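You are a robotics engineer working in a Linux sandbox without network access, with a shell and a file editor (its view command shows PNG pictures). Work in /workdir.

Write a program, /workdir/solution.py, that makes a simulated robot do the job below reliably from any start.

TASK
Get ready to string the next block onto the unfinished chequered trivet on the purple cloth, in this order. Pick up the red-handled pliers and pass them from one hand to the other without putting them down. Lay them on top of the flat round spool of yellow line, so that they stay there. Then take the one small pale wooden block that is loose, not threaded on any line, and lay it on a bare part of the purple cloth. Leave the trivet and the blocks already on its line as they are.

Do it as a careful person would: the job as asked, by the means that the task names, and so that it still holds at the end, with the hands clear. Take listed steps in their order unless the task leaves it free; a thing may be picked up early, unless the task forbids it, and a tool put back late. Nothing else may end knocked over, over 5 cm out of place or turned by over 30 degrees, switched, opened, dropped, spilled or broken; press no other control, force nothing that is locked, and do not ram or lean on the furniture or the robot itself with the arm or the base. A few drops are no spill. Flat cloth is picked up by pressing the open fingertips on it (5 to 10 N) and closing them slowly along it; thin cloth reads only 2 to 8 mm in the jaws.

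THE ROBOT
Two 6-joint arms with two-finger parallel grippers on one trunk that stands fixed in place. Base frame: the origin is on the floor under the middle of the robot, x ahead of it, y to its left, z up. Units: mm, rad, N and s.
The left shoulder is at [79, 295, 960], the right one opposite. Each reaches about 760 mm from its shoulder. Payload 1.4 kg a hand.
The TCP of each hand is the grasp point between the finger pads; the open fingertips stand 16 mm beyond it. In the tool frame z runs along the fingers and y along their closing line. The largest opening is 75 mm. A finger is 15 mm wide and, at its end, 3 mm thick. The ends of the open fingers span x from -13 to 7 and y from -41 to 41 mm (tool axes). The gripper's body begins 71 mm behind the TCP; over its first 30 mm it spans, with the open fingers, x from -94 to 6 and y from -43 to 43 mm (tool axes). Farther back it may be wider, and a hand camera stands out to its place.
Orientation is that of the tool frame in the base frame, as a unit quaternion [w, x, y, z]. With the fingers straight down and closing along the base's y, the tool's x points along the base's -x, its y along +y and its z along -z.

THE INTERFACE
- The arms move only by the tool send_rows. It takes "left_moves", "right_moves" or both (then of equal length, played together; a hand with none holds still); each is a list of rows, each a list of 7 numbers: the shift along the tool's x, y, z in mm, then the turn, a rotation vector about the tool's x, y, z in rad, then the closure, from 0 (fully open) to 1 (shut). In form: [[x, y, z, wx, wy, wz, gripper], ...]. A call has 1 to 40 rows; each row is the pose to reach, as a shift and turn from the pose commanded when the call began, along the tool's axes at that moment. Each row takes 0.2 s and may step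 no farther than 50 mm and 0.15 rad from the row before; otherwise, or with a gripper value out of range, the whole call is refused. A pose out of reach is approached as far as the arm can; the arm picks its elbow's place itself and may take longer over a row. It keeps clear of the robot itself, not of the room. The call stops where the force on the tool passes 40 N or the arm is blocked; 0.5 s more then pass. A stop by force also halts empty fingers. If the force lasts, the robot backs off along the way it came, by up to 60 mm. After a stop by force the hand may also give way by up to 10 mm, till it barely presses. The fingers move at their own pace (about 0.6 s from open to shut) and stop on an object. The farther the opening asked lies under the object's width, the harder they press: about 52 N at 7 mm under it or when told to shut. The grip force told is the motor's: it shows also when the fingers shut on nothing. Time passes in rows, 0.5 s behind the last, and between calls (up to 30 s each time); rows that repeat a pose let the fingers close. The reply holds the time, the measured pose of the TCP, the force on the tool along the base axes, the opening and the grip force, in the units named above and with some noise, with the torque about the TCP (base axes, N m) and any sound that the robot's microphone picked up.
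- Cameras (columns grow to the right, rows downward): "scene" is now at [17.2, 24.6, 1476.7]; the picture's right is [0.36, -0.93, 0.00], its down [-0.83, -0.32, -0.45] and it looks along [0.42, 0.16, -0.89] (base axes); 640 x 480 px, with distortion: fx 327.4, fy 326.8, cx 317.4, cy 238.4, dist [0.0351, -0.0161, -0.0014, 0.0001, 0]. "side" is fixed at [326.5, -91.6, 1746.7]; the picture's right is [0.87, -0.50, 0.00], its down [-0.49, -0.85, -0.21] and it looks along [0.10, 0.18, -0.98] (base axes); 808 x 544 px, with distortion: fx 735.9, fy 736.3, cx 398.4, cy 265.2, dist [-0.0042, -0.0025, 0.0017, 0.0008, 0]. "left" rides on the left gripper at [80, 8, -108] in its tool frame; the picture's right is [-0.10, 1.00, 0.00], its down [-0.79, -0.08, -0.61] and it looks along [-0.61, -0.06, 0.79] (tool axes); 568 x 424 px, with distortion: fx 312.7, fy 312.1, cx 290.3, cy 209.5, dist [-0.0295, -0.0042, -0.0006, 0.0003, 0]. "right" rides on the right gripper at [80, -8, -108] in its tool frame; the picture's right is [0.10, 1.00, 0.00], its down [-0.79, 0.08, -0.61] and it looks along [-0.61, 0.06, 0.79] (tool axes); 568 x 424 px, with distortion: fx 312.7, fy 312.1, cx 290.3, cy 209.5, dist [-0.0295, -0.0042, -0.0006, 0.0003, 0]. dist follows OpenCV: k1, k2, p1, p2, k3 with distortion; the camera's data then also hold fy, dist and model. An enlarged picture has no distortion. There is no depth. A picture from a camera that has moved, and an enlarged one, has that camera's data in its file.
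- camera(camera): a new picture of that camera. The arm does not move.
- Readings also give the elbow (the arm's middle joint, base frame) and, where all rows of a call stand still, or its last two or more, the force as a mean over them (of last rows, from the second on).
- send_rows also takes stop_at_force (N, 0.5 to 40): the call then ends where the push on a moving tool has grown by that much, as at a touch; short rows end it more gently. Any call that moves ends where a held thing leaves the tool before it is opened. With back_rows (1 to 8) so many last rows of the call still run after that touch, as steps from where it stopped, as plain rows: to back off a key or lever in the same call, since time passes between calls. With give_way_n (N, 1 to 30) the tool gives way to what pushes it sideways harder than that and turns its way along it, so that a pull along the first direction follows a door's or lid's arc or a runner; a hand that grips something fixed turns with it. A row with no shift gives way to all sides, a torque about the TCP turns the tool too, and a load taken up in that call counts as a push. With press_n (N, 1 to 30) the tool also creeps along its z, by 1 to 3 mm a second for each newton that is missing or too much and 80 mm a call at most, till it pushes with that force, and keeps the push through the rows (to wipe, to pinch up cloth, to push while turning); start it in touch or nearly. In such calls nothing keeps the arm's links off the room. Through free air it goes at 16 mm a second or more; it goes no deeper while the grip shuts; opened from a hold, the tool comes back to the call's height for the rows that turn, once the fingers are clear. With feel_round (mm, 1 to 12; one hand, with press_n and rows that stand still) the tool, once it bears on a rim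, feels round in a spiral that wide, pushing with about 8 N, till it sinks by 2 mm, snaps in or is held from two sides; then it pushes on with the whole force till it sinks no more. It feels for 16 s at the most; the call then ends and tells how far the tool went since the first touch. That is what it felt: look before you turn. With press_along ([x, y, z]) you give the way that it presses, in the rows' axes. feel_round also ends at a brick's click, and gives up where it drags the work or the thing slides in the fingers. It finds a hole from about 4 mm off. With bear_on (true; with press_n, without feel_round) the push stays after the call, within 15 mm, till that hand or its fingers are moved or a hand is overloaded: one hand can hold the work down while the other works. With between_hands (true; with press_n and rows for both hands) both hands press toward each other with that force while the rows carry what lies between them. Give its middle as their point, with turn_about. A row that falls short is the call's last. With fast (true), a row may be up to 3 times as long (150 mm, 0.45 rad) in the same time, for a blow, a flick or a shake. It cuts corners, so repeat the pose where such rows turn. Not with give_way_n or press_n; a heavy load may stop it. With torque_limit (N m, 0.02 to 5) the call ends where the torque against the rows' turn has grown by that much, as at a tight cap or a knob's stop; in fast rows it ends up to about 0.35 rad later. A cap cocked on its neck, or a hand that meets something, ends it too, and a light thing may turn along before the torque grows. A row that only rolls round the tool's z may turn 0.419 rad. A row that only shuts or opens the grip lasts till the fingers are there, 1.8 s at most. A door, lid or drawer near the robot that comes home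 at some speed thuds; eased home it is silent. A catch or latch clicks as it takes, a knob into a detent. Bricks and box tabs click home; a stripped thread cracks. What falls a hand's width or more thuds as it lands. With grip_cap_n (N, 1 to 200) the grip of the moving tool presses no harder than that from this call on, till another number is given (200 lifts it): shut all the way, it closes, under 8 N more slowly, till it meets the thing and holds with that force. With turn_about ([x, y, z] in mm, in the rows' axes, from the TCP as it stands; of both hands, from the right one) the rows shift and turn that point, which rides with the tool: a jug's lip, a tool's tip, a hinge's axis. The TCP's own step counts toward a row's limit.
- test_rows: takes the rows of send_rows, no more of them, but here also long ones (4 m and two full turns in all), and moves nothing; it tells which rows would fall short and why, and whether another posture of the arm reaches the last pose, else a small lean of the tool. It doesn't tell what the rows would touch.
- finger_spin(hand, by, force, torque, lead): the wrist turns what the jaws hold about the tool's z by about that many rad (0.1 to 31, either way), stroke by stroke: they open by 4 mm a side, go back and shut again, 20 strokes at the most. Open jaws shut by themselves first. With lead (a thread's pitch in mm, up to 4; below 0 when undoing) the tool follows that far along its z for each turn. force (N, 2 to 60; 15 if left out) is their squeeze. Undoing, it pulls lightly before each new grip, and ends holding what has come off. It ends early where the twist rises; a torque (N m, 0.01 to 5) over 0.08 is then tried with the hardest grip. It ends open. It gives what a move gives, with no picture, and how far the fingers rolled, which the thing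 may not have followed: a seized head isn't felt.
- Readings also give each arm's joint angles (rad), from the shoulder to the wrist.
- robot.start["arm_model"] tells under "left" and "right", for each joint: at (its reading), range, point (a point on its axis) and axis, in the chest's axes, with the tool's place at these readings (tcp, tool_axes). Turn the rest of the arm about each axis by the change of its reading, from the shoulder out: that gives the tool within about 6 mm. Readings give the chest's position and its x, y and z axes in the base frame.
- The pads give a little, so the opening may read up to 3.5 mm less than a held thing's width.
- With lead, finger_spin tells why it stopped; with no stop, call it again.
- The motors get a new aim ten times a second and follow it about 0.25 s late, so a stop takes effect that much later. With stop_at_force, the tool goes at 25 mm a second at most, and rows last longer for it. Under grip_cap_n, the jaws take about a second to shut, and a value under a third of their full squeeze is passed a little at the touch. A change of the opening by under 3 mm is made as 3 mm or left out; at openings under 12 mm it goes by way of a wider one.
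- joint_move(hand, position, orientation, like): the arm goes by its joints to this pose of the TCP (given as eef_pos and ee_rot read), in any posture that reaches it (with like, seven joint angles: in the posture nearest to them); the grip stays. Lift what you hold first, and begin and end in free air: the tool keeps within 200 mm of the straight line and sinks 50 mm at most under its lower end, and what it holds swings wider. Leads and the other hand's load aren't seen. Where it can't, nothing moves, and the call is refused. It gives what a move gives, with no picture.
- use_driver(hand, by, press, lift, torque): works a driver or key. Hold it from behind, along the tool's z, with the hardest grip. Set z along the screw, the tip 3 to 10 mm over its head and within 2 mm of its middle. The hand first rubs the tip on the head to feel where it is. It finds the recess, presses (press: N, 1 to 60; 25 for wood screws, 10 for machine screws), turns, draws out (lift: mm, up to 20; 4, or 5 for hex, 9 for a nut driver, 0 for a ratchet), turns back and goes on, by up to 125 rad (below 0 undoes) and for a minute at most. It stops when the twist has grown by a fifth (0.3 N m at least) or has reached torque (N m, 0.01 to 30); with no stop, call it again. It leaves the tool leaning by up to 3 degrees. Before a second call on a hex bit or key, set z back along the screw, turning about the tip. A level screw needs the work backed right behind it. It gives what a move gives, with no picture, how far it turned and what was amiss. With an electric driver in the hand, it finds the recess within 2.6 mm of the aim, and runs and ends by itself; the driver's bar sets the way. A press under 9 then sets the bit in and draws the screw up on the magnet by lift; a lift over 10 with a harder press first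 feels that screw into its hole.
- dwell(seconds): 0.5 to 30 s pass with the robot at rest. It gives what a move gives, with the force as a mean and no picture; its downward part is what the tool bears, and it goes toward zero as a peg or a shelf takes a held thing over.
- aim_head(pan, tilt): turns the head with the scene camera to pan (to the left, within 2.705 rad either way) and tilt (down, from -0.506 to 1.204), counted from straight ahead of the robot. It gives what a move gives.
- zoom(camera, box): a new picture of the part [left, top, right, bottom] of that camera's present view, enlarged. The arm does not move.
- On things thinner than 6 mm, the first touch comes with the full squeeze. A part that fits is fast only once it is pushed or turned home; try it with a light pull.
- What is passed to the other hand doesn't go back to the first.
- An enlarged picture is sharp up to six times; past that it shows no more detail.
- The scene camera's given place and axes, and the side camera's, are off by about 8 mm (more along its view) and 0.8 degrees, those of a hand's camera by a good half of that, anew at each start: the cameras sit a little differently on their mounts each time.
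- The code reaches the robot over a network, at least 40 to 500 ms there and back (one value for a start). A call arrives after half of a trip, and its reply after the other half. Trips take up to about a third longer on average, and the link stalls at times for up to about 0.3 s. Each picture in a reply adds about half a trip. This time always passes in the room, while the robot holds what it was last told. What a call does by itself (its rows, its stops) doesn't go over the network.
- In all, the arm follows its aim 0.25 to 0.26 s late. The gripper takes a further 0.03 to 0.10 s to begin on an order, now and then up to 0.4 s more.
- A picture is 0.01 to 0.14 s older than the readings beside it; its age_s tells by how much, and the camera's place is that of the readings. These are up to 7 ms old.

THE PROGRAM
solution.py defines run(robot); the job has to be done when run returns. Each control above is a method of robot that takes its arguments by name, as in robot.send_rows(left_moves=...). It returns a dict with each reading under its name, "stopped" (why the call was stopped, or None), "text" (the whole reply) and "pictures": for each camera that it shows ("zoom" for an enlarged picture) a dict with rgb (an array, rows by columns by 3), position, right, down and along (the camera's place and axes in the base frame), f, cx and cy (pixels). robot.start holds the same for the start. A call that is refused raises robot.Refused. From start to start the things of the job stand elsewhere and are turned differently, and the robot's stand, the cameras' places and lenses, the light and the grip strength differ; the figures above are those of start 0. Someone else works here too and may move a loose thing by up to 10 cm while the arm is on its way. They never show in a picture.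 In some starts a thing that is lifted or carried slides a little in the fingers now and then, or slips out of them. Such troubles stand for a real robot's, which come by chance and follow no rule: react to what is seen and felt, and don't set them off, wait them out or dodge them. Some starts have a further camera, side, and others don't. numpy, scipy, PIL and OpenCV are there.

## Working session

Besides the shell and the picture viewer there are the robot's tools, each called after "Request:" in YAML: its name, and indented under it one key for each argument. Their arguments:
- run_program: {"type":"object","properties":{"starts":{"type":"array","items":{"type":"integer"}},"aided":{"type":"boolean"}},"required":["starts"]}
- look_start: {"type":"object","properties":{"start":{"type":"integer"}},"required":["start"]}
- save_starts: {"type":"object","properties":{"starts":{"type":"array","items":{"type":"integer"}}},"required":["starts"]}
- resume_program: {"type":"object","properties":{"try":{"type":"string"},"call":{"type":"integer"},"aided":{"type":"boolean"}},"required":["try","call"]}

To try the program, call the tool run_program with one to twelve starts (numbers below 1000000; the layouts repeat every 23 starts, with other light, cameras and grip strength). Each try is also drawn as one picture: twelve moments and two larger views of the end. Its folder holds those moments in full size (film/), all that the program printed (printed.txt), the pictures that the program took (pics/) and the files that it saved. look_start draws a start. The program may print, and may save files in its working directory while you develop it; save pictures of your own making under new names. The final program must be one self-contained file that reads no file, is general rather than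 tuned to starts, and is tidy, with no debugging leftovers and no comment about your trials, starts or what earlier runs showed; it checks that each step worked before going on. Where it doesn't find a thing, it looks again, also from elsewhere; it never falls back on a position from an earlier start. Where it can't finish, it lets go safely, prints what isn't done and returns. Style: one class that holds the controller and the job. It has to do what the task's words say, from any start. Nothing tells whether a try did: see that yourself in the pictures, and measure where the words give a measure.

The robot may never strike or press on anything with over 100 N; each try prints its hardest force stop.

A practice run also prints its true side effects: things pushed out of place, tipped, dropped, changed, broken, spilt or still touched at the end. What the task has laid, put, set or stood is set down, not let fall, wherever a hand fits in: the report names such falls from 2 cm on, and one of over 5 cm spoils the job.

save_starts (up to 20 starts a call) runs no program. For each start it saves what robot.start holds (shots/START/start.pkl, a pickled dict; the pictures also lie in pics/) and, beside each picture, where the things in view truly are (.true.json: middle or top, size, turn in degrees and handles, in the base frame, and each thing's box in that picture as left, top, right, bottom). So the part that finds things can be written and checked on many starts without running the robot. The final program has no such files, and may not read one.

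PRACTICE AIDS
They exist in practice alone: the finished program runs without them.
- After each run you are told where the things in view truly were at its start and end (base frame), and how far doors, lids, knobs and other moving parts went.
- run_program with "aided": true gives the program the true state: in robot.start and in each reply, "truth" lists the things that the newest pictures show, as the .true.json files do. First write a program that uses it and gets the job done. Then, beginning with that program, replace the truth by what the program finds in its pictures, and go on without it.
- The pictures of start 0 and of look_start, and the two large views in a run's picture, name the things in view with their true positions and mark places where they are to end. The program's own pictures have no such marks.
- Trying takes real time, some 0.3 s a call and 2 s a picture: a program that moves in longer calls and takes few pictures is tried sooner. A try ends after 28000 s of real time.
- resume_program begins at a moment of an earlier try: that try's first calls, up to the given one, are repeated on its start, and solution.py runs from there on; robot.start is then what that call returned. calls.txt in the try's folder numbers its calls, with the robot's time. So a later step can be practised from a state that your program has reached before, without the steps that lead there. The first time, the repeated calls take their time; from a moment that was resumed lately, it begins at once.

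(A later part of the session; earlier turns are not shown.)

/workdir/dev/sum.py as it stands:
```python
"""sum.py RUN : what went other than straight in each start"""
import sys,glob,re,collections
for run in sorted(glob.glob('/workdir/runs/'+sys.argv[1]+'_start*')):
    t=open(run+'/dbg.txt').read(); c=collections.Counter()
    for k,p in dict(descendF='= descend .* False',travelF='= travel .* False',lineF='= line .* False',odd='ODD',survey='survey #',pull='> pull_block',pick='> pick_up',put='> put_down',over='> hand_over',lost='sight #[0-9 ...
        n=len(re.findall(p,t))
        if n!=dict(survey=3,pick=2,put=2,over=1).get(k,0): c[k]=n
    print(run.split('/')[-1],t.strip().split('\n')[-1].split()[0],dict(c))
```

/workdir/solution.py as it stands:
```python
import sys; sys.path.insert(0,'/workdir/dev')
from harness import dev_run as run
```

Request:
run_program:
  starts: [106,107,108,109,110,111,112,113,114,115,116,117]
  aided: true

```text
start 106: the program ran to its end; ended at 311 s after 124 calls; force stops 0; side effects: pliers doesn't lie flat; picture: runs/021_start106/film.png
truly, at the start (base frame, mm): pliers middle [168.0, 451.0, 768.0], turned -97.0 degrees; line spool middle [407.0, -93.0, 771.0], turned -126.0 degrees; pale wooden block middle [551.0, 161.0, 764.0], turned -34.0 degrees; microfibre cloth middle [421.0, 216.0, 761.0], its own corners [[386.0, 336.0, 762.0], [310.0, 153.0, 762.0], [456.0, 93.0, 762.0], [530.0, 282.0, 762.0]], 100% lying open; threading needle middle [377.0, 34.0, 761.0], turned -35.0 degrees; working line middle [353.0, 116.0, 762.0]; spool line middle [453.0, -53.0, 764.0]; outer strung block middle [375.0, 160.0, 766.0], turned -3.0 degrees; block pair middle [356.0, 191.0, 767.0], turned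 to -0.1 degrees (shut 0.0, open 16.0); inner strung block middle [381.0, 186.0, 766.0], turned -17.0 degrees; block pair middle [405.0, 176.0, 766.0], turned to -0.1 degrees (shut 0.0, open 16.0); block pair middle [430.0, 169.0, 766.0], turned to -0.1 degrees (shut 0.0, open 16.0); block pair middle [363.0, 216.0, 767.0], turned to -0.1 degrees (shut 0.0, open 16.0); block pair middle [455.0, 161.0, 767.0], turned to -0.1 degrees (shut 0.0, open 16.0); block pair middle [388.0, 208.0, 766.0], turned to -0.1 degrees (shut 0.0, open 16.0); block pair middle [413.0, 201.0, 766.0], turned to -0.1 degrees (shut 0.0, open 16.0)
truly, at the end (base frame, mm): pliers middle [386.0, 4.0, 779.0], turned -40.0 degrees; line spool middle [407.0, -93.0, 771.0], turned -126.0 degrees; pale wooden block middle [551.0, 161.0, 764.0], turned -34.0 degrees; microfibre cloth middle [421.0, 216.0, 761.0], its own corners [[386.0, 336.0, 762.0], [310.0, 153.0, 762.0], [456.0, 93.0, 762.0], [530.0, 282.0, 762.0]], 100% lying open; rubber stamp middle [612.0, -308.0, 797.0], turned -135.0 degrees; spool line middle [453.0, -53.0, 764.0]; block pair middle [386.0, 290.0, 767.0], turned to 0.1 degrees (shut 0.0, open 16.0); block pair middle [378.0, 265.0, 767.0], turned to 0.0 degrees (shut 0.0, open 16.0); block pair middle [411.0, 282.0, 766.0], turned to 0.1 degrees (shut 0.0, open 16.0); block pair middle [371.0, 241.0, 767.0], turned to -1.5 degrees (shut 0.0, open 16.0); dark wooden block middle [587.0, -118.0, 768.0], turned -16.0 degrees; block pair middle [403.0, 258.0, 766.0], turned to 0.0 degrees (shut 0.0, open 16.0); dark wooden block middle [614.0, -140.0, 768.0], turned -55.0 degrees; dark wooden block middle [616.0, -131.0, 776.0], turned 49.0 degrees; block pair middle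 [363.0, 216.0, 767.0], turned to -0.1 degrees (shut 0.0, open 16.0); dark wooden block middle [632.0, -162.0, 768.0], turned -54.0 degrees
truly, parts that move: block pair turns from 0 (shut) to 16 (open) degrees: -0.1 at the start, -0.1 to -0 on the way, -0 at the end; block pair turns from 0 (shut) to 16 (open) degrees: -0.1 at the start, -0.1 to -0 on the way, -0 at the end; block pair turns from 0 (shut) to 16 (open) degrees: -0.1 at the start, -0.1 to -0 on the way, -0 at the end; block pair turns from 0 (shut) to 16 (open) degrees: -0.1 at the start, -0.1 to -0.1 on the way, -0.1 at the end; block pair turns from 0 (shut) to 16 (open) degrees: -0.1 at the start, -0.1 to -0 on the way, -0 at the end; block pair turns from 0 (shut) to 16 (open) degrees: -0.1 at the start, -0.1 to -0.1 on the way, -0.1 at the end; block pair turns from 0 (shut) to 16 (open) degrees: -0.1 at the start, -0.1 to -0.1 on the way, -0.1 at the end; block pair turns from 0 (shut) to 16 (open) degrees: 0.1 at the start, 0.1 to 0.1 on the way, 0.1 at the end
Not done: lay the pliers on the spool
Not done: lay the loose block on the cloth

start 107: the program ran to its end; ended at 342 s after 109 calls; force stops 0; side effects: none; picture: runs/021_start107/film.png
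truly, at the start (base frame, mm): pliers middle [593.0, 298.0, 768.0], turned -18.0 degrees; line spool middle [498.0, -179.0, 771.0], turned 96.0 degrees; pale wooden block middle [618.0, -202.0, 764.0], turned 94.0 degrees; microfibre cloth middle [550.0, 55.0, 761.0], its own corners [[610.0, 165.0, 762.0], [427.0, 89.0, 762.0], [489.0, -57.0, 762.0], [674.0, 24.0, 762.0]], 100% lying open; dark wooden block middle [432.0, -299.0, 768.0], turned -61.0 degrees; dark wooden block middle [443.0, -328.0, 776.0], turned 4.0 degrees; dark wooden block middle [435.0, -334.0, 768.0], turned -100.0 degrees; dark wooden block middle [460.0, -311.0, 776.0], turned -21.0 degrees; dark wooden block middle [453.0, -309.0, 768.0], turned -93.0 degrees; dark wooden block middle [439.0, -363.0, 776.0], turned -30.0 degrees; dark wooden block middle [432.0, -362.0, 768.0], turned -99.0 degrees; dark wooden block middle [456.0, -345.0, 776.0], turned -14.0 degrees; green dish middle [450.0, -335.0, 772.0], turned 180.0 degrees; dark wooden block middle [468.0, -308.0, 768.0], turned -96.0 degrees; rubber stamp middle [315.0, -450.0, 797.0], turned 180.0 degrees; dark wooden block middle [465.0, -337.0, 768.0], turned -99.0 degrees
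truly, at the end (base frame, mm): pliers middle [490.0, -171.0, 790.0], turned 0.0 degrees; line spool middle [498.0, -180.0, 771.0], turned 96.0 degrees; pale wooden block middle [494.0, -17.0, 767.0], turned 97.0 degrees; microfibre cloth middle [550.0, 55.0, 761.0], its own corners [[610.0, 165.0, 762.0], [428.0, 89.0, 762.0], [489.0, -57.0, 762.0], [674.0, 24.0, 762.0]], 100% lying open; rubber stamp middle [315.0, -450.0, 797.0], turned 180.0 degrees; dark wooden block middle [439.0, -363.0, 776.0], turned -30.0 degrees; dark wooden block middle [432.0, -362.0, 768.0], turned -99.0 degrees; dark wooden block middle [443.0, -328.0, 776.0], turned 4.0 degrees; dark wooden block middle [435.0, -334.0, 768.0], turned -100.0 degrees; dark wooden block middle [432.0, -299.0, 768.0], turned -61.0 degrees; dark wooden block middle [446.0, -367.0, 768.0], turned -98.0 degrees; dark wooden block middle [456.0, -345.0, 776.0], turned -14.0 degrees; dark wooden block middle [450.0, -338.0, 768.0], turned -96.0 degrees; green dish middle [450.0, -335.0, 772.0], turned 180.0 degrees; dark wooden block middle [460.0, -311.0, 776.0], turned -21.0 degrees; dark wooden block middle [453.0, -309.0, 768.0], turned -93.0 degrees
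truly, parts that move: block pair turns from 0 (shut) to 16 (open) degrees: 0.1 at the start, 0.1 to 0.1 on the way, 0.1 at the end; block pair turns from 0 (shut) to 16 (open) degrees: 0 at the start, 0 to 0 on the way, 0 at the end; block pair turns from 0 (shut) to 16 (open) degrees: 0.1 at the start, 0.1 to 0.1 on the way, 0.1 at the end; block pair turns from 0 (shut) to 16 (open) degrees: 0 at the start, 0 to 0 on the way, 0 at the end; block pair turns from 0 (shut) to 16 (open) degrees: -1.5 at the start, -1.5 to -1.5 on the way, -1.5 at the end; block pair turns from 0 (shut) to 16 (open) degrees: 0.1 at the start, 0.1 to 0.1 on the way, 0.1 at the end; block pair turns from 0 (shut) to 16 (open) degrees: -0.8 at the start, -0.8 to -0.8 on the way, -0.8 at the end; block pair turns from 0 (shut) to 16 (open) degrees: 0 at the start, 0 to 0 on the way, 0 at the end

start 108: the program ran to its end; ended at 317 s after 106 calls; force stops 0; side effects: none; picture: runs/021_start108/film.png
truly, at the start (base frame, mm): pliers middle [310.0, 410.0, 768.0], turned 150.0 degrees; line spool middle [502.0, -62.0, 771.0], turned 21.0 degrees; pale wooden block middle [617.0, 16.0, 764.0], turned -38.0 degrees; microfibre cloth middle [491.0, 216.0, 761.0], its own corners [[456.0, 336.0, 762.0], [381.0, 153.0, 762.0], [527.0, 93.0, 762.0], [601.0, 282.0, 762.0]], 100% lying open; spool line middle [442.0, -70.0, 764.0]; threading needle middle [447.0, 34.0, 761.0], turned -35.0 degrees; block pair middle [427.0, 191.0, 767.0], turned to -0.1 degrees (shut 0.0, open 16.0); working line middle [424.0, 116.0, 762.0]; outer strung block middle [446.0, 160.0, 766.0], turned -3.0 degrees; block pair middle [434.0, 216.0, 767.0], turned to -0.1 degrees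 (shut 0.0, open 16.0); inner strung block middle [452.0, 186.0, 766.0], turned -17.0 degrees; block pair middle [442.0, 241.0, 767.0], turned to -1.5 degrees (shut 0.0, open 16.0); block pair middle [459.0, 208.0, 766.0], turned to -0.1 degrees (shut 0.0, open 16.0); block pair middle [476.0, 176.0, 766.0], turned to -0.1 degrees (shut 0.0, open 16.0); block pair middle [466.0, 233.0, 766.0], turned to -0.8 degrees (shut 0.0, open 16.0); block pair middle [449.0, 265.0, 767.0], turned to 0.0 degrees (shut 0.0, open 16.0)
truly, at the end (base frame, mm): pliers middle [500.0, -52.0, 790.0], turned -11.0 degrees; line spool middle [505.0, -60.0, 771.0], turned 20.0 degrees; pale wooden block middle [502.0, 127.0, 767.0], turned -36.0 degrees; microfibre cloth middle [491.0, 216.0, 761.0], its own corners [[456.0, 336.0, 762.0], [381.0, 153.0, 762.0], [527.0, 93.0, 762.0], [601.0, 282.0, 762.0]], 100% lying open; spool line middle [444.0, -67.0, 764.0]; rubber stamp middle [682.0, -308.0, 797.0], turned -135.0 degrees
truly, parts that move: block pair turns from 0 (shut) to 16 (open) degrees: -0.1 at the start, -0.1 to -0 on the way, -0 at the end; block pair turns from 0 (shut) to 16 (open) degrees: -0.1 at the start, -0.1 to -0 on the way, -0 at the end; block pair turns from 0 (shut) to 16 (open) degrees: -1.5 at the start, -1.5 to -1.5 on the way, -1.5 at the end; block pair turns from 0 (shut) to 16 (open) degrees: -0.1 at the start, -0.1 to -0 on the way, -0 at the end; block pair turns from 0 (shut) to 16 (open) degrees: -0.1 at the start, -0.1 to -0 on the way, -0 at the end; block pair turns from 0 (shut) to 16 (open) degrees: -0.8 at the start, -0.8 to -0.8 on the way, -0.8 at the end; block pair turns from 0 (shut) to 16 (open) degrees: 0 at the start, 0 to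 0.1 on the way, 0.1 at the end; block pair turns from 0 (shut) to 16 (open) degrees: -0.1 at the start, -0.1 to -0 on the way, -0 at the end

start 109: the program ran to its end; ended at 307 s after 112 calls; force stops 0; side effects: none; picture: runs/021_start109/film.png
truly, at the start (base frame, mm): pliers middle [358.0, 454.0, 768.0], turned 103.0 degrees; line spool middle [540.0, -102.0, 771.0], turned 49.0 degrees; pale wooden block middle [703.0, 55.0, 764.0], turned 67.0 degrees; microfibre cloth middle [562.0, 216.0, 761.0], its own corners [[527.0, 336.0, 762.0], [452.0, 153.0, 762.0], [598.0, 93.0, 762.0], [672.0, 282.0, 762.0]], 100% lying open; block pair middle [497.0, 191.0, 767.0], turned to -0.1 degrees (shut 0.0, open 16.0); block pair middle [505.0, 216.0, 767.0], turned to -0.1 degrees (shut 0.0, open 16.0); block pair middle [512.0, 241.0, 767.0], turned to -1.5 degrees (shut 0.0, open 16.0); outer strung block middle [516.0, 160.0, 766.0], turned -3.0 degrees; inner strung block middle [523.0, 186.0, 766.0], turned -17.0 degrees; working line middle [495.0, 116.0, 762.0]; block pair middle [520.0, 265.0, 767.0], turned to 0.0 degrees (shut 0.0, open 16.0); block pair middle [530.0, 208.0, 766.0], turned to -0.1 degrees (shut 0.0, open 16.0); block pair middle [537.0, 233.0, 766.0], turned to -0.8 degrees (shut 0.0, open 16.0); block pair middle [527.0, 290.0, 767.0], turned to 0.1 degrees (shut 0.0, open 16.0); block pair middle [547.0, 176.0, 766.0], turned to -0.1 degrees (shut 0.0, open 16.0); block pair middle [544.0, 258.0, 766.0], turned to 0.0 degrees (shut 0.0, open 16.0)
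truly, at the end (base frame, mm): pliers middle [535.0, -94.0, 790.0], turned 20.0 degrees; line spool middle [545.0, -100.0, 771.0], turned 50.0 degrees; pale wooden block middle [575.0, 125.0, 767.0], turned 90.0 degrees; microfibre cloth middle [562.0, 216.0, 761.0], its own corners [[527.0, 336.0, 762.0], [453.0, 152.0, 762.0], [599.0, 94.0, 762.0], [672.0, 282.0, 762.0]], 100% lying open; spool line middle [496.0, -136.0, 763.0]
truly, parts that move: block pair turns from 0 (shut) to 16 (open) degrees: -0.1 at the start, -0.1 to -0 on the way, -0 at the end; block pair turns from 0 (shut) to 16 (open) degrees: -0.1 at the start, -0.1 to -0 on the way, -0 at the end; block pair turns from 0 (shut) to 16 (open) degrees: -1.5 at the start, -1.5 to -1.5 on the way, -1.5 at the end; block pair turns from 0 (shut) to 16 (open) degrees: 0 at the start, 0 to 0.1 on the way, 0.1 at the end; block pair turns from 0 (shut) to 16 (open) degrees: -0.1 at the start, -0.1 to -0 on the way, -0 at the end; block pair turns from 0 (shut) to 16 (open) degrees: -0.8 at the start, -0.8 to -0.8 on the way, -0.8 at the end; block pair turns from 0 (shut) to 16 (open) degrees: 0.1 at the start, 0.1 to 0.1 on the way, 0.1 at the end; block pair turns from 0 (shut) to 16 (open) degrees: -0.1 at the start, -0.1 to -0 on the way, -0 at the end

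start 110: the program ran to its end; ended at 366 s after 123 calls; force stops 0; side effects: none; picture: runs/021_start110/film.png
truly, at the start (base frame, mm): pliers middle [227.0, 465.0, 768.0], turned 40.0 degrees; line spool middle [536.0, -27.0, 771.0], turned -126.0 degrees; pale wooden block middle [715.0, 108.0, 764.0], turned 119.0 degrees; microfibre cloth middle [527.0, 251.0, 761.0], its own corners [[492.0, 372.0, 762.0], [416.0, 188.0, 762.0], [562.0, 129.0, 762.0], [636.0, 317.0, 762.0]], 100% lying open; block pair middle [462.0, 227.0, 767.0], turned to -0.1 degrees (shut 0.0, open 16.0); block pair middle [469.0, 251.0, 767.0], turned to -0.1 degrees (shut 0.0, open 16.0); block pair middle [477.0, 276.0, 767.0], turned to -1.5 degrees (shut 0.0, open 16.0); outer strung block middle [481.0, 196.0, 766.0], turned -3.0 degrees; inner strung block middle [487.0, 221.0, 766.0], turned -17.0 degrees; working line middle [459.0, 152.0, 762.0]; block pair middle [484.0, 301.0, 767.0], turned to 0.0 degrees (shut 0.0, open 16.0); block pair middle [494.0, 244.0, 766.0], turned to -0.1 degrees (shut 0.0, open 16.0); threading needle middle [483.0, 69.0, 761.0], turned -35.0 degrees; block pair middle [502.0, 268.0, 766.0], turned to -0.8 degrees (shut 0.0, open 16.0); block pair middle [492.0, 325.0, 767.0], turned to 0.1 degrees (shut 0.0, open 16.0); block pair middle [511.0, 212.0, 766.0], turned to -0.1 degrees (shut 0.0, open 16.0)
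truly, at the end (base frame, mm): pliers middle [531.0, -19.0, 790.0], turned 29.0 degrees; line spool middle [538.0, -26.0, 771.0], turned -125.0 degrees; pale wooden block middle [545.0, 161.0, 767.0], turned 90.0 degrees; microfibre cloth middle [528.0, 251.0, 761.0], its own corners [[492.0, 371.0, 762.0], [420.0, 187.0, 762.0], [565.0, 129.0, 762.0], [636.0, 317.0, 762.0]], 100% lying open
truly, parts that move: block pair turns from 0 (shut) to 16 (open) degrees: -0.1 at the start, -0.1 to -0 on the way, -0 at the end; block pair turns from 0 (shut) to 16 (open) degrees: -0.1 at the start, -0.1 to -0.1 on the way, -0.1 at the end; block pair turns from 0 (shut) to 16 (open) degrees: -1.5 at the start, -1.5 to -1.5 on the way, -1.5 at the end; block pair turns from 0 (shut) to 16 (open) degrees: 0 at the start, 0 to 0 on the way, 0 at the end; block pair turns from 0 (shut) to 16 (open) degrees: -0.1 at the start, -0.1 to -0.1 on the way, -0.1 at the end; block pair turns from 0 (shut) to 16 (open) degrees: -0.8 at the start, -0.8 to -0.8 on the way, -0.8 at the end; block pair turns from 0 (shut) to 16 (open) degrees: 0.1 at the start, 0.1 to 0.1 on the way, 0.1 at the end; block pair turns from 0 (shut) to 16 (open) degrees: -0.1 at the start, -0.1 to -0 on the way, -0 at the end

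start 111: the program ran to its end; ended at 285 s after 97 calls; force stops 0; side effects: none; picture: runs/021_start111/film.png
truly, at the start (base frame, mm): pliers middle [285.0, 385.0, 768.0], turned -177.0 degrees; line spool middle [509.0, -78.0, 771.0], turned 167.0 degrees; pale wooden block middle [602.0, 44.0, 764.0], turned -143.0 degrees; microfibre cloth middle [491.0, 216.0, 761.0], its own corners [[456.0, 336.0, 762.0], [381.0, 153.0, 762.0], [527.0, 93.0, 762.0], [601.0, 282.0, 762.0]], 100% lying open; block pair middle [427.0, 191.0, 767.0], turned to -0.1 degrees (shut 0.0, open 16.0); block pair middle [434.0, 216.0, 767.0], turned to -0.1 degrees (shut 0.0, open 16.0); outer strung block middle [446.0, 160.0, 766.0], turned -3.0 degrees; inner strung block middle [452.0, 186.0, 766.0], turned -17.0 degrees; block pair middle [442.0, 241.0, 767.0], turned to -1.5 degrees (shut 0.0, open 16.0); block pair middle [459.0, 208.0, 766.0], turned to -0.1 degrees (shut 0.0, open 16.0); working line middle [424.0, 116.0, 762.0]; block pair middle [449.0, 265.0, 767.0], turned to 0.0 degrees (shut 0.0, open 16.0); block pair middle [466.0, 233.0, 766.0], turned to -0.8 degrees (shut 0.0, open 16.0); block pair middle [476.0, 176.0, 766.0], turned to -0.1 degrees (shut 0.0, open 16.0); block pair middle [484.0, 201.0, 766.0], turned to -0.1 degrees (shut 0.0, open 16.0); block pair middle [474.0, 258.0, 766.0], turned to 0.0 degrees (shut 0.0, open 16.0)
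truly, at the end (base frame, mm): pliers middle [503.0, -69.0, 790.0], turned 10.0 degrees; line spool middle [510.0, -77.0, 771.0], turned 167.0 degrees; pale wooden block middle [510.0, 131.0, 766.0], turned -170.0 degrees; microfibre cloth middle [491.0, 216.0, 761.0], its own corners [[456.0, 336.0, 762.0], [382.0, 153.0, 762.0], [527.0, 94.0, 762.0], [601.0, 282.0, 762.0]], 100% lying open; block pair middle [457.0, 290.0, 767.0], turned to 0.1 degrees (shut 0.0, open 16.0); spool line middle [564.0, -105.0, 764.0]; block pair middle [449.0, 265.0, 767.0], turned to 0.1 degrees (shut 0.0, open 16.0); rubber stamp middle [682.0, -307.0, 797.0], turned -135.0 degrees; block pair middle [442.0, 241.0, 767.0], turned to -1.5 degrees (shut 0.0, open 16.0)
truly, parts that move: block pair turns from 0 (shut) to 16 (open) degrees: -0.1 at the start, -0.1 to -0 on the way, -0 at the end; block pair turns from 0 (shut) to 16 (open) degrees: -0.1 at the start, -0.1 to -0.1 on the way, -0.1 at the end; block pair turns from 0 (shut) to 16 (open) degrees: -1.5 at the start, -1.5 to -1.5 on the way, -1.5 at the end; block pair turns from 0 (shut) to 16 (open) degrees: -0.1 at the start, -0.1 to -0 on the way, -0 at the end; block pair turns from 0 (shut) to 16 (open) degrees: 0 at the start, 0 to 0.1 on the way, 0.1 at the end; block pair turns from 0 (shut) to 16 (open) degrees: -0.8 at the start, -0.8 to -0.8 on the way, -0.8 at the end; block pair turns from 0 (shut) to 16 (open) degrees: -0.1 at the start, -0.1 to -0 on the way, -0 at the end; block pair turns from 0 (shut) to 16 (open) degrees: -0.1 at the start, -0.1 to -0 on the way, -0 at the end

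start 112: the program ran to its end; ended at 351 s after 124 calls; force stops 0; side effects: none; picture: runs/021_start112/film.png
truly, at the start (base frame, mm): pliers middle [333.0, 372.0, 768.0], turned 155.0 degrees; line spool middle [552.0, -94.0, 771.0], turned 142.0 degrees; pale wooden block middle [714.0, 142.0, 764.0], turned -103.0 degrees; microfibre cloth middle [562.0, 216.0, 761.0], its own corners [[527.0, 336.0, 762.0], [452.0, 153.0, 762.0], [598.0, 93.0, 762.0], [672.0, 282.0, 762.0]], 100% lying open; block pair middle [497.0, 191.0, 767.0], turned to -0.1 degrees (shut 0.0, open 16.0); block pair middle [505.0, 216.0, 767.0], turned to -0.1 degrees (shut 0.0, open 16.0); working line middle [495.0, 116.0, 762.0]; block pair middle [512.0, 241.0, 767.0], turned to -1.5 degrees (shut 0.0, open 16.0); outer strung block middle [516.0, 160.0, 766.0], turned -3.0 degrees; inner strung block middle [523.0, 186.0, 766.0], turned -17.0 degrees; block pair middle [530.0, 208.0, 766.0], turned to -0.1 degrees (shut 0.0, open 16.0); block pair middle [520.0, 265.0, 767.0], turned to 0.0 degrees (shut 0.0, open 16.0); block pair middle [537.0, 233.0, 766.0], turned to -0.8 degrees (shut 0.0, open 16.0); block pair middle [547.0, 176.0, 766.0], turned to -0.1 degrees (shut 0.0, open 16.0); block pair middle [527.0, 290.0, 767.0], turned to 0.1 degrees (shut 0.0, open 16.0); block pair middle [554.0, 201.0, 766.0], turned to -0.1 degrees (shut 0.0, open 16.0)
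truly, at the end (base frame, mm): pliers middle [549.0, -90.0, 790.0], turned 8.0 degrees; line spool middle [553.0, -94.0, 771.0], turned 142.0 degrees; pale wooden block middle [574.0, 131.0, 767.0], turned -122.0 degrees; microfibre cloth middle [562.0, 216.0, 761.0], its own corners [[527.0, 336.0, 762.0], [452.0, 153.0, 762.0], [598.0, 93.0, 762.0], [672.0, 282.0, 762.0]], 100% lying open; spool line middle [591.0, -141.0, 764.0]
truly, parts that move: block pair turns from 0 (shut) to 16 (open) degrees: -0.1 at the start, -0.1 to -0 on the way, -0.1 at the end; block pair turns from 0 (shut) to 16 (open) degrees: -0.1 at the start, -0.1 to -0 on the way, -0 at the end; block pair turns from 0 (shut) to 16 (open) degrees: -1.5 at the start, -1.5 to -1.5 on the way, -1.5 at the end; block pair turns from 0 (shut) to 16 (open) degrees: -0.1 at the start, -0.1 to -0 on the way, -0 at the end; block pair turns from 0 (shut) to 16 (open) degrees: 0 at the start, 0 to 0 on the way, 0 at the end; block pair turns from 0 (shut) to 16 (open) degrees: -0.8 at the start, -0.8 to -0.8 on the way, -0.8 at the end; block pair turns from 0 (shut) to 16 (open) degrees: -0.1 at the start, -0.1 to -0 on the way, -0.1 at the end; block pair turns from 0 (shut) to 16 (open) degrees: 0.1 at the start, 0.1 to 0.1 on the way, 0.1 at the end

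start 113: the program ran to its end; ended at 312 s after 112 calls; force stops 0; side effects: none; picture: runs/021_start113/film.png
truly, at the start (base frame, mm): pliers middle [324.0, 428.0, 768.0], turned 139.0 degrees; line spool middle [487.0, 13.0, 771.0], turned 139.0 degrees; pale wooden block middle [674.0, 79.0, 764.0], turned -177.0 degrees; microfibre cloth middle [491.0, 286.0, 761.0], its own corners [[456.0, 407.0, 762.0], [381.0, 224.0, 762.0], [527.0, 164.0, 762.0], [601.0, 352.0, 762.0]], 100% lying open; block pair middle [427.0, 262.0, 767.0], turned to -0.1 degrees (shut 0.0, open 16.0); working line middle [424.0, 187.0, 762.0]; outer strung block middle [446.0, 231.0, 766.0], turned -3.0 degrees; block pair middle [434.0, 287.0, 767.0], turned to -0.1 degrees (shut 0.0, open 16.0); inner strung block middle [452.0, 257.0, 766.0], turned -17.0 degrees; block pair middle [459.0, 279.0, 766.0], turned to -0.1 degrees (shut 0.0, open 16.0); block pair middle [442.0, 311.0, 767.0], turned to -1.5 degrees (shut 0.0, open 16.0); block pair middle [476.0, 247.0, 766.0], turned to -0.1 degrees (shut 0.0, open 16.0); spool line middle [522.0, -36.0, 764.0]; block pair middle [466.0, 304.0, 766.0], turned to -0.8 degrees (shut 0.0, open 16.0); block pair middle [484.0, 272.0, 766.0], turned to -0.1 degrees (shut 0.0, open 16.0); block pair middle [449.0, 336.0, 767.0], turned to 0.0 degrees (shut 0.0, open 16.0)
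truly, at the end (base frame, mm): pliers middle [479.0, 23.0, 790.0], turned 10.0 degrees; line spool middle [488.0, 14.0, 771.0], turned 139.0 degrees; pale wooden block middle [510.0, 196.0, 767.0], turned -179.0 degrees; microfibre cloth middle [492.0, 286.0, 761.0], its own corners [[456.0, 407.0, 762.0], [383.0, 223.0, 762.0], [529.0, 164.0, 762.0], [601.0, 352.0, 762.0]], 100% lying open; block pair middle [456.0, 361.0, 767.0], turned to 0.1 degrees (shut 0.0, open 16.0); block pair middle [449.0, 336.0, 767.0], turned to 0.1 degrees (shut 0.0, open 16.0); block pair middle [442.0, 311.0, 767.0], turned to -1.5 degrees (shut 0.0, open 16.0); block pair middle [434.0, 287.0, 767.0], turned to -0.0 degrees (shut 0.0, open 16.0); block pair middle [481.0, 353.0, 766.0], turned to 0.1 degrees (shut 0.0, open 16.0); block pair middle [427.0, 262.0, 767.0], turned to -0.0 degrees (shut 0.0, open 16.0); block pair middle [474.0, 329.0, 766.0], turned to 0.0 degrees (shut 0.0, open 16.0); block pair middle [466.0, 304.0, 766.0], turned to -0.8 degrees (shut 0.0, open 16.0); block pair middle [459.0, 279.0, 766.0], turned to -0.0 degrees (shut 0.0, open 16.0); rubber stamp middle [682.0, -237.0, 797.0], turned -135.0 degrees; block pair middle [506.0, 346.0, 766.0], turned to 0.1 degrees (shut 0.0, open 16.0); inner strung block middle [452.0, 257.0, 766.0], turned -17.0 degrees
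truly, parts that move: block pair turns from 0 (shut) to 16 (open) degrees: -0.1 at the start, -0.1 to -0 on the way, -0 at the end; block pair turns from 0 (shut) to 16 (open) degrees: -0.1 at the start, -0.1 to -0 on the way, -0 at the end; block pair turns from 0 (shut) to 16 (open) degrees: -0.1 at the start, -0.1 to -0 on the way, -0 at the end; block pair turns from 0 (shut) to 16 (open) degrees: -1.5 at the start, -1.5 to -1.5 on the way, -1.5 at the end; block pair turns from 0 (shut) to 16 (open) degrees: -0.1 at the start, -0.1 to -0 on the way, -0 at the end; block pair turns from 0 (shut) to 16 (open) degrees: -0.8 at the start, -0.8 to -0.8 on the way, -0.8 at the end; block pair turns from 0 (shut) to 16 (open) degrees: -0.1 at the start, -0.1 to -0 on the way, -0 at the end; block pair turns from 0 (shut) to 16 (open) degrees: 0 at the start, 0 to 0.1 on the way, 0.1 at the end

start 114: the program ran to its end; ended at 326 s after 116 calls; force stops 0; side effects: none; picture: runs/021_start114/film.png
truly, at the start (base frame, mm): pliers middle [206.0, 435.0, 768.0], turned -22.0 degrees; line spool middle [583.0, -23.0, 771.0], turned -38.0 degrees; pale wooden block middle [535.0, 62.0, 764.0], turned 169.0 degrees; microfibre cloth middle [527.0, 251.0, 761.0], its own corners [[492.0, 371.0, 762.0], [416.0, 188.0, 762.0], [562.0, 129.0, 762.0], [637.0, 317.0, 762.0]], 100% lying open; block pair middle [477.0, 276.0, 767.0], turned to -1.5 degrees (shut 0.0, open 16.0); block pair middle [470.0, 251.0, 767.0], turned to -0.1 degrees (shut 0.0, open 16.0); block pair middle [484.0, 301.0, 767.0], turned to 0.0 degrees (shut 0.0, open 16.0); block pair middle [462.0, 226.0, 767.0], turned to -0.1 degrees (shut 0.0, open 16.0); block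 pair middle [492.0, 325.0, 767.0], turned to 0.1 degrees (shut 0.0, open 16.0); block pair middle [502.0, 268.0, 766.0], turned to -0.8 degrees (shut 0.0, open 16.0); block pair middle [494.0, 244.0, 766.0], turned to -0.1 degrees (shut 0.0, open 16.0); block pair middle [509.0, 293.0, 766.0], turned to 0.0 degrees (shut 0.0, open 16.0); inner strung block middle [487.0, 221.0, 766.0], turned -17.0 degrees; block pair middle [517.0, 318.0, 766.0], turned to 0.1 degrees (shut 0.0, open 16.0); outer strung block middle [481.0, 196.0, 766.0], turned -3.0 degrees; unfinished trivet middle [526.0, 261.0, 766.0], turned -107.0 degrees
truly, at the end (base frame, mm): pliers middle [572.0, -17.0, 790.0], turned 19.0 degrees; line spool middle [583.0, -22.0, 771.0], turned -38.0 degrees; pale wooden block middle [539.0, 162.0, 767.0], turned 168.0 degrees; microfibre cloth middle [527.0, 251.0, 761.0], its own corners [[492.0, 371.0, 762.0], [417.0, 188.0, 762.0], [563.0, 129.0, 762.0], [637.0, 317.0, 762.0]], 100% lying open
truly, parts that move: block pair turns from 0 (shut) to 16 (open) degrees: -1.5 at the start, -1.5 to -1.5 on the way, -1.5 at the end; block pair turns from 0 (shut) to 16 (open) degrees: -0.1 at the start, -0.1 to -0.1 on the way, -0.1 at the end; block pair turns from 0 (shut) to 16 (open) degrees: 0 at the start, 0 to 0 on the way, 0 at the end; block pair turns from 0 (shut) to 16 (open) degrees: -0.1 at the start, -0.1 to -0 on the way, -0 at the end; block pair turns from 0 (shut) to 16 (open) degrees: 0.1 at the start, 0.1 to 0.1 on the way, 0.1 at the end; block pair turns from 0 (shut) to 16 (open) degrees: -0.8 at the start, -0.8 to -0.8 on the way, -0.8 at the end; block pair turns from 0 (shut) to 16 (open) degrees: -0.1 at the start, -0.1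 to -0 on the way, -0 at the end; block pair turns from 0 (shut) to 16 (open) degrees: 0 at the start, 0 to 0 on the way, 0 at the end

start 115: the program ran to its end; ended at 293 s after 99 calls; force stops 0; side effects: none; picture: runs/021_start115/film.png
truly, at the start (base frame, mm): pliers middle [269.0, 356.0, 768.0], turned -23.0 degrees; line spool middle [496.0, -91.0, 771.0], turned -9.0 degrees; pale wooden block middle [641.0, 28.0, 764.0], turned -134.0 degrees; microfibre cloth middle [491.0, 216.0, 761.0], its own corners [[456.0, 336.0, 762.0], [381.0, 153.0, 762.0], [527.0, 93.0, 762.0], [601.0, 282.0, 762.0]], 100% lying open; block pair middle [427.0, 191.0, 767.0], turned to -0.1 degrees (shut 0.0, open 16.0); block pair middle [434.0, 216.0, 767.0], turned to -0.1 degrees (shut 0.0, open 16.0); block pair middle [442.0, 241.0, 767.0], turned to -1.5 degrees (shut 0.0, open 16.0); inner strung block middle [452.0, 186.0, 766.0], turned -17.0 degrees; outer strung block middle [446.0, 160.0, 766.0], turned -3.0 degrees; block pair middle [459.0, 208.0, 766.0], turned to -0.1 degrees (shut 0.0, open 16.0); block pair middle [449.0, 265.0, 767.0], turned to 0.0 degrees (shut 0.0, open 16.0); block pair middle [466.0, 233.0, 766.0], turned to -0.8 degrees (shut 0.0, open 16.0); working line middle [424.0, 116.0, 762.0]; block pair middle [476.0, 176.0, 766.0], turned to -0.1 degrees (shut 0.0, open 16.0); block pair middle [457.0, 290.0, 767.0], turned to 0.1 degrees (shut 0.0, open 16.0); block pair middle [474.0, 258.0, 766.0], turned to 0.0 degrees (shut 0.0, open 16.0)
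truly, at the end (base frame, mm): pliers middle [490.0, -82.0, 790.0], turned -1.0 degrees; line spool middle [498.0, -91.0, 771.0], turned -9.0 degrees; pale wooden block middle [504.0, 126.0, 767.0], turned -130.0 degrees; microfibre cloth middle [493.0, 215.0, 761.0], its own corners [[456.0, 336.0, 762.0], [387.0, 150.0, 762.0], [530.0, 94.0, 762.0], [601.0, 282.0, 762.0]], 100% lying open; spool line middle [441.0, -67.0, 764.0]
truly, parts that move: block pair turns from 0 (shut) to 16 (open) degrees: -0.1 at the start, -0.1 to -0.1 on the way, -0.1 at the end; block pair turns from 0 (shut) to 16 (open) degrees: -0.1 at the start, -0.1 to -0 on the way, -0 at the end; block pair turns from 0 (shut) to 16 (open) degrees: -1.5 at the start, -1.5 to -1.5 on the way, -1.5 at the end; block pair turns from 0 (shut) to 16 (open) degrees: -0.1 at the start, -0.1 to -0.1 on the way, -0.1 at the end; block pair turns from 0 (shut) to 16 (open) degrees: 0 at the start, 0 to 0 on the way, 0 at the end; block pair turns from 0 (shut) to 16 (open) degrees: -0.8 at the start, -0.8 to -0.8 on the way, -0.8 at the end; block pair turns from 0 (shut) to 16 (open) degrees: -0.1 at the start, -0.1 to -0 on the way, -0 at the end; block pair turns from 0 (shut) to 16 (open) degrees: 0.1 at the start, 0 to 0.1 on the way, 0 at the end

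start 116: the program ran to its end; ended at 254 s after 102 calls; force stops 0; side effects: none; picture: runs/021_start116/film.png
truly, at the start (base frame, mm): pliers middle [231.0, 412.0, 768.0], turned 50.0 degrees; line spool middle [483.0, -91.0, 771.0], turned -12.0 degrees; pale wooden block middle [610.0, 89.0, 764.0], turned 79.0 degrees; microfibre cloth middle [491.0, 216.0, 761.0], its own corners [[456.0, 336.0, 762.0], [381.0, 153.0, 762.0], [527.0, 93.0, 762.0], [601.0, 282.0, 762.0]], 100% lying open; block pair middle [427.0, 191.0, 767.0], turned to -0.1 degrees (shut 0.0, open 16.0); working line middle [424.0, 116.0, 762.0]; block pair middle [434.0, 216.0, 767.0], turned to -0.1 degrees (shut 0.0, open 16.0); outer strung block middle [446.0, 160.0, 766.0], turned -3.0 degrees; inner strung block middle [452.0, 186.0, 766.0], turned -17.0 degrees; spool line middle [428.0, -64.0, 764.0]; block pair middle [442.0, 241.0, 767.0], turned to -1.5 degrees (shut 0.0, open 16.0); block pair middle [459.0, 208.0, 766.0], turned to -0.1 degrees (shut 0.0, open 16.0); block pair middle [476.0, 176.0, 766.0], turned to -0.1 degrees (shut 0.0, open 16.0); block pair middle [449.0, 265.0, 767.0], turned to 0.0 degrees (shut 0.0, open 16.0); block pair middle [466.0, 233.0, 766.0], turned to -0.8 degrees (shut 0.0, open 16.0); block pair middle [484.0, 201.0, 766.0], turned to -0.1 degrees (shut 0.0, open 16.0)
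truly, at the end (base frame, mm): pliers middle [484.0, -103.0, 790.0], turned 130.0 degrees; line spool middle [483.0, -91.0, 771.0], turned -12.0 degrees; pale wooden block middle [504.0, 126.0, 767.0], turned 90.0 degrees; microfibre cloth middle [491.0, 216.0, 761.0], its own corners [[456.0, 336.0, 762.0], [382.0, 153.0, 762.0], [528.0, 94.0, 762.0], [601.0, 282.0, 762.0]], 100% lying open; spool line middle [428.0, -64.0, 764.0]; rubber stamp middle [682.0, -307.0, 797.0], turned -135.0 degrees
truly, parts that move: block pair turns from 0 (shut) to 16 (open) degrees: -0.1 at the start, -0.1 to -0 on the way, -0 at the end; block pair turns from 0 (shut) to 16 (open) degrees: -0.1 at the start, -0.1 to -0 on the way, -0 at the end; block pair turns from 0 (shut) to 16 (open) degrees: -1.5 at the start, -1.5 to -1.5 on the way, -1.5 at the end; block pair turns from 0 (shut) to 16 (open) degrees: -0.1 at the start, -0.1 to -0 on the way, -0 at the end; block pair turns from 0 (shut) to 16 (open) degrees: -0.1 at the start, -0.1 to -0 on the way, -0 at the end; block pair turns from 0 (shut) to 16 (open) degrees: 0 at the start, 0 to 0.1 on the way, 0.1 at the end; block pair turns from 0 (shut) to 16 (open) degrees: -0.8 at the start, -0.8 to -0.8 on the way, -0.8 at the end; block pair turns from 0 (shut) to 16 (open) degrees: -0.1 at the start, -0.1 to -0 on the way, -0 at the end

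start 117: the program ran to its end; ended at 544 s after 211 calls; force stops 0; side effects: none; picture: runs/021_start117/film.png
truly, at the start (base frame, mm): pliers middle [277.0, 325.0, 768.0], turned 122.0 degrees; line spool middle [589.0, -66.0, 771.0], turned -101.0 degrees; pale wooden block middle [643.0, 120.0, 764.0], turned -136.0 degrees; microfibre cloth middle [562.0, 216.0, 761.0], its own corners [[527.0, 336.0, 762.0], [452.0, 153.0, 762.0], [598.0, 93.0, 762.0], [672.0, 282.0, 762.0]], 100% lying open; block pair middle [497.0, 191.0, 767.0], turned to -0.0 degrees (shut 0.0, open 16.0); block pair middle [505.0, 216.0, 767.0], turned to -0.1 degrees (shut 0.0, open 16.0); working line middle [495.0, 116.0, 762.0]; outer strung block middle [516.0, 160.0, 766.0], turned -3.0 degrees; block pair middle [512.0, 241.0, 767.0], turned to -1.5 degrees (shut 0.0, open 16.0); inner strung block middle [523.0, 186.0, 766.0], turned -17.0 degrees; block pair middle [530.0, 208.0, 766.0], turned to -0.1 degrees (shut 0.0, open 16.0); block pair middle [520.0, 265.0, 767.0], turned to 0.0 degrees (shut 0.0, open 16.0); block pair middle [537.0, 233.0, 766.0], turned to -0.8 degrees (shut 0.0, open 16.0); spool line middle [615.0, -11.0, 764.0]; block pair middle [547.0, 176.0, 766.0], turned to -0.1 degrees (shut 0.0, open 16.0); block pair middle [527.0, 290.0, 767.0], turned to 0.1 degrees (shut 0.0, open 16.0)
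truly, at the end (base frame, mm): pliers middle [277.0, 325.0, 768.0], turned 122.0 degrees; line spool middle [589.0, -66.0, 771.0], turned -101.0 degrees; pale wooden block middle [643.0, 120.0, 764.0], turned -136.0 degrees; microfibre cloth middle [562.0, 216.0, 761.0], its own corners [[527.0, 336.0, 762.0], [452.0, 153.0, 762.0], [598.0, 93.0, 762.0], [672.0, 282.0, 762.0]], 100% lying open
truly, parts that move: block pair turns from 0 (shut) to 16 (open) degrees: -0 at the start, -0 to -0 on the way, -0 at the end; block pair turns from 0 (shut) to 16 (open) degrees: -0.1 at the start, -0.1 to -0.1 on the way, -0.1 at the end; block pair turns from 0 (shut) to 16 (open) degrees: -1.5 at the start, -1.5 to -1.5 on the way, -1.5 at the end; block pair turns from 0 (shut) to 16 (open) degrees: -0.1 at the start, -0.1 to -0.1 on the way, -0.1 at the end; block pair turns from 0 (shut) to 16 (open) degrees: 0 at the start, 0 to 0 on the way, 0 at the end; block pair turns from 0 (shut) to 16 (open) degrees: -0.8 at the start, -0.8 to -0.8 on the way, -0.8 at the end; block pair turns from 0 (shut) to 16 (open) degrees: -0.1 at the start, -0.1 to -0.1 on the way, -0.1 at the end; block pair turns from 0 (shut) to 16 (open) degrees: 0.1 at the start, 0.1 to 0.1 on the way, 0.1 at the end
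Not done: pass the pliers from one hand to the other
Not done: lay the pliers on the spool
Not done: lay the loose block on the cloth
```

```bash
cd /workdir; cp dev/job_v020.py solution.py; python dev/sum.py 021; cat dev/brief.sh; dev/brief.sh 021_106 190 | head -90
```

```text
021_start106 311.4 {'survey': 9, 'pick': 1, 'put': 10, 'lost': 9}
021_start107 339.4 {'descendF': 1, 'survey': 4, 'pick': 3, 'lost': 1}
021_start108 315.6 {'descendF': 1}
021_start109 306.1 {'pull': 1}
021_start110 363.8 {'descendF': 1, 'survey': 4, 'pull': 1, 'pick': 3, 'lost': 1}
021_start111 283.7 {}
021_start112 350.5 {'pull': 1, 'pick': 3}
021_start113 311.2 {'pull': 1}
021_start114 325.5 {'lineF': 1, 'odd': 1, 'survey': 4, 'pick': 3}
021_start115 290.9 {}
021_start116 253.6 {}
021_start117 543.5 {'survey': 1, 'pick': 9, 'put': 0, 'over': 0}
#!/bin/bash
# brief.sh RUN [width] : the log without plain moves and repeats
grep -v -E ' move [lr] | grip [lr] |^ *[0-9.]+ +< [a-z_]+ +None|(grasp|taking|pull) (left|right) \(inf' /workdir/runs/${1/_/_start}/dbg.txt | sed -E "s/  +/ /g; s/\[ /[/g; s/\. / /g; s/\.\]/]/g; s/\.0,/,/g; s/np\.//g; s/'//g; s/ x\[[^]]*\]//g; s/( [0-9.-]+\/[0-9.]+){4,}/ ../g; s/\.[0-9] / /g" | awk '{k=$0; sub(/^ *[0-9.]+ /,"",k); if (k!=p1 && k!=p2 && k!=p3) print; p3=p2; p2=p1; p1=k}' | cut -c1-${2:-150}
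 14 survey #2 {pliers: [165 443 768 ]@-96, spool: [407 -108 782 ]@-0, block: [550 152 764 ]@147, cloth: [431 117 762 ]@0} yaw 45 {pliers: False, block: False} ..
 14 > pass_pliers
 14 = pliers_grasp left (8, [170 491 777.8] z(-96,23), 75.0)
 14 = taking right (0.5, [-25 0 4.7] z(0,14))
 14 = taking left (1.1, [-26 0 4.9] z(0,21))
 14 > pick_up left pliers pliers_grasp 200
 14 = pliers_grasp left (8, [170 491 777.8] z(-96,23), 75.0)
 31 sight #7 l pliers [165 443 768 ]@-97 0.89/0.90 off [-1 -16 0] [-2 0 0.1] true [168, 451, 768.0]@-97
 31 = pliers_grasp left (6.7, [170 489 777.5] z(-97,15), 75.0)
 34 sight #8 l pliers [165 445 768 ]@-97 0.95/0.83 off [-1 -16 -0] [-2 0 0.3] true [168, 451, 768.0]@-97
 37 sight #9 l pliers [164 445 768 ]@-97 0.96/0.83 off [-1 -16 -0] [-3 0 0.3] true [168, 451, 768.0]@-97
 41 sight #10 l pliers [164 445 768 ]@-97 0.95/0.83 off [-1 -16 0] [-3 0 0.3] true [168, 451, 768.0]@-97
 46 held #11 l [43 1 20.2] x [0.97 0.03 0.25] z [0.25 0.01 -0.97] 0.95/0.66
 46 < pick_up True
 46 > hand_over left right
 47 = taking right (1.6, [-3 0 4.7] z(0,14))
 47 = meeting left [466 33 882.9] z(-91,92)
 73 held #12 l [44 1 24.7] x [0.95 0.03 0.32] z [0.32 0 -0.95] ..
 88 > close_in right [-3 0 4.7] z(0,14) [507 8 865.1] z(-107,99)
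 114 < close_in [-0 -0 4.7] z(179,13) ..
 119 held #17 r [1 0 3.3] x [-0.97 0.01 0.23] z [-0.23 0.01 -0.97] ..
 119 > lay_pliers
 119 > put_down right spool
 141 = laying right (0.6, [401 -103 799.5] z(-38,13), 57.4)
 152 held #18 r [1 -0 3.9] x [-0.97 0 0.23] z [-0.23 0 -0.97] ..
 152 sight #18 r spool None .. off [-1 -16 -5] [1 -0 1.7] true [407, -93, 771.0]@-126
 158 survey #19 {pliers: None, spool: [403 -108 782 ]@-20, block: [550 152 764 ]@147, cloth: [431 117 762 ]@0} yaw 45 {pliers: False, block: False} ..
 158 > lay_pliers
 158 > put_down right spool
 158 = laying right (0, [398 -103 799.2] z(-40,13), 57.4)
 166 held #24 r [0 0 4 ] x [-0.97 0 0.23] z [-0.23 0 -0.97] ..
 166 sight #24 r spool None .. off [-1 -16 -6] [1 0 2.1] true [407, -93, 771.0]@-126
 172 survey #25 {pliers: None, spool: [404 -108 782 ]@-10, block: [550 152 764 ]@146, cloth: [431 117 762 ]@0} yaw 45 {pliers: False, block: False} ..
 172 > lay_pliers
 172 > put_down right spool
 172 = laying right (0, [397 -103 799.2] z(-40,13), 57.4)
 181 held #30 r [0 -0 4 ] x [-0.97 0 0.23] z [-0.23 -0.01 -0.97] ..
 181 sight #30 r spool None .. off [-1 -16 -9] [1 -0 2 ] true [407, -93, 771.0]@-126
 187 survey #31 {pliers: None, spool: [404 -108 782 ]@-10, block: [550 152 764 ]@147, cloth: [431 117 762 ]@0} yaw 45 {pliers: False, block: False} ..
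 187 > lay_pliers
 187 > put_down right spool
 187 = laying right (0, [397 -102 799.4] z(-43,13), 57.4)
 195 held #36 r [1 0 3.9] x [-0.97 0 0.22] z [-0.22 -0.02 -0.97] 0.96/0.80
 195 sight #36 r spool None .. off [-1 -16 -13] [2 -0 2.2] true [407, -93, 771.0]@-126
 197 survey #37 {pliers: None, spool: [404 -108 782]@-20, block: [550 152 764 ]@147, cloth: [431 117 762 ]@0} yaw 45 {pliers: False, block: False} ..
 197 > lay_pliers
 197 > put_down right spool
 197 = laying right (0, [398 -103 799.6] z(-44,13), 57.4)
 205 held #42 r [1 0 3.9] x [-0.97 0.01 0.22] z [-0.22 -0.02 -0.97] ..
 205 sight #42 r spool None .. off [-1 -16 -13] [2 -0 2.1] true [407, -93, 771.0]@-126
 212 survey #43 {pliers: None, spool: [403 -108 782 ]@-20, block: [550 152 764 ]@147, cloth: [431 117 762 ]@0} yaw 45 {pliers: False, block: False} ..
 212 > lay_pliers
 212 > put_down right spool
 212 = laying right (0, [397 -103 799.5] z(-44,13), 57.4)
 220 held #48 r [1 0 3.5] x [-0.98 0.01 0.22] z [-0.22 -0.01 -0.98] 0.96/0.79
 220 sight #48 r spool None .. off [-1 -16 -15] [3 -0 2.3] true [407, -93, 771.0]@-126
 223 survey #49 {pliers: None, spool: [404 -108 782 ]@-10, block: [550 152 764 ]@147, cloth: [431 117 762 ]@0} yaw 45 {pliers: False, block: False} ..
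 223 > lay_pliers
 223 > put_down right spool
 223 = laying right (0, [398 -103 799.4] z(-43,13), 57.4)
 231 held #54 r [1 0 3.8] x [-0.98 0.01 0.22] z [-0.22 -0.03 -0.98] ..
 231 sight #54 r spool None .. off [-1 -16 -15] [3 -0 2.2] true [407, -93, 771.0]@-126
 237 survey #55 {pliers: None, spool: [404 -108 782 ]@-10, block: [550 152 764 ]@147, cloth: [431 117 762 ]@0} yaw 45 {pliers: False, block: False} ..
 237 > lay_pliers
 237 > put_down right spool
 237 = laying right (0, [398 -103 799.8] z(-47,13), 57.4)
 246 held #60 r [0 0 4.3] x [-0.98 0.01 0.21] z [-0.21 -0.02 -0.98] ..
 246 sight #60 r spool None .. off [-1 -16 -13] [2 -0 2 ] true [407, -93, 771.0]@-126
 252 survey #61 {pliers: None, spool: [403 -108 782 ]@60, block: [550 152 764 ]@147, cloth: [431 117 762 ]@0} yaw 45 {pliers: False, block: False} ..
 252 > lay_pliers
 252 > put_down right spool
 252 = laying right (0, [397 -102 799.6] z(-45,12), 57.4)
 260 held #66 r [0 0 3.9] x [-0.98 0.01 0.21] z [-0.21 -0.02 -0.98] ..
 260 sight #66 r spool None .. off [-1 -16 -16] [3 -0 2.2] true [407, -93, 771.0]@-126
 260 > let_go
 260 > put_down right table
 260 = laying right (0, [380 -14 777.7] z(-46,12), 57.4)
 270 held #67 r [2 0 3.5] x [-0.98 0.01 0.19] z [-0.19 -0.03 -0.98] ..
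 270 sight #67 r table [386 -19 760 ]@0 .. off [-1 -16 -4] [0 -0 0.6] 
 270 = laying right (0, [381 -15 777.8] z(-50,11), 57.4)
 277 held #68 r [1 -0 4.3] x [-0.98 0 0 ] z [-0 -0.03 -0.98] ..
 277 sight #68 r table [386 -19 760 ]@0 .. off [-1 -16 -1] [-0 -0 0.4] 
 284 held #69 r [1 0 4.5] x [-0.98 0 0 ] z [-0 -0.04 -0.98] ..
 284 sight #69 r table [386 -19 760 ]@0 .. off [-1 -16 -2] [-1 -0 0.3] 
 290 held #70 r [-1 0 6.8] x [-1 0 0.1] z [-0 -0.04 -0.99] ..
 290 sight #70 r table [386 -19 760 ]@0 .. off [-1 -16 -2] [-0 0 0.7] 
 303 < put_down [382 -16 774.4] z(148,175)
 311 END cpu 140 {pliers: False, block: False}
```

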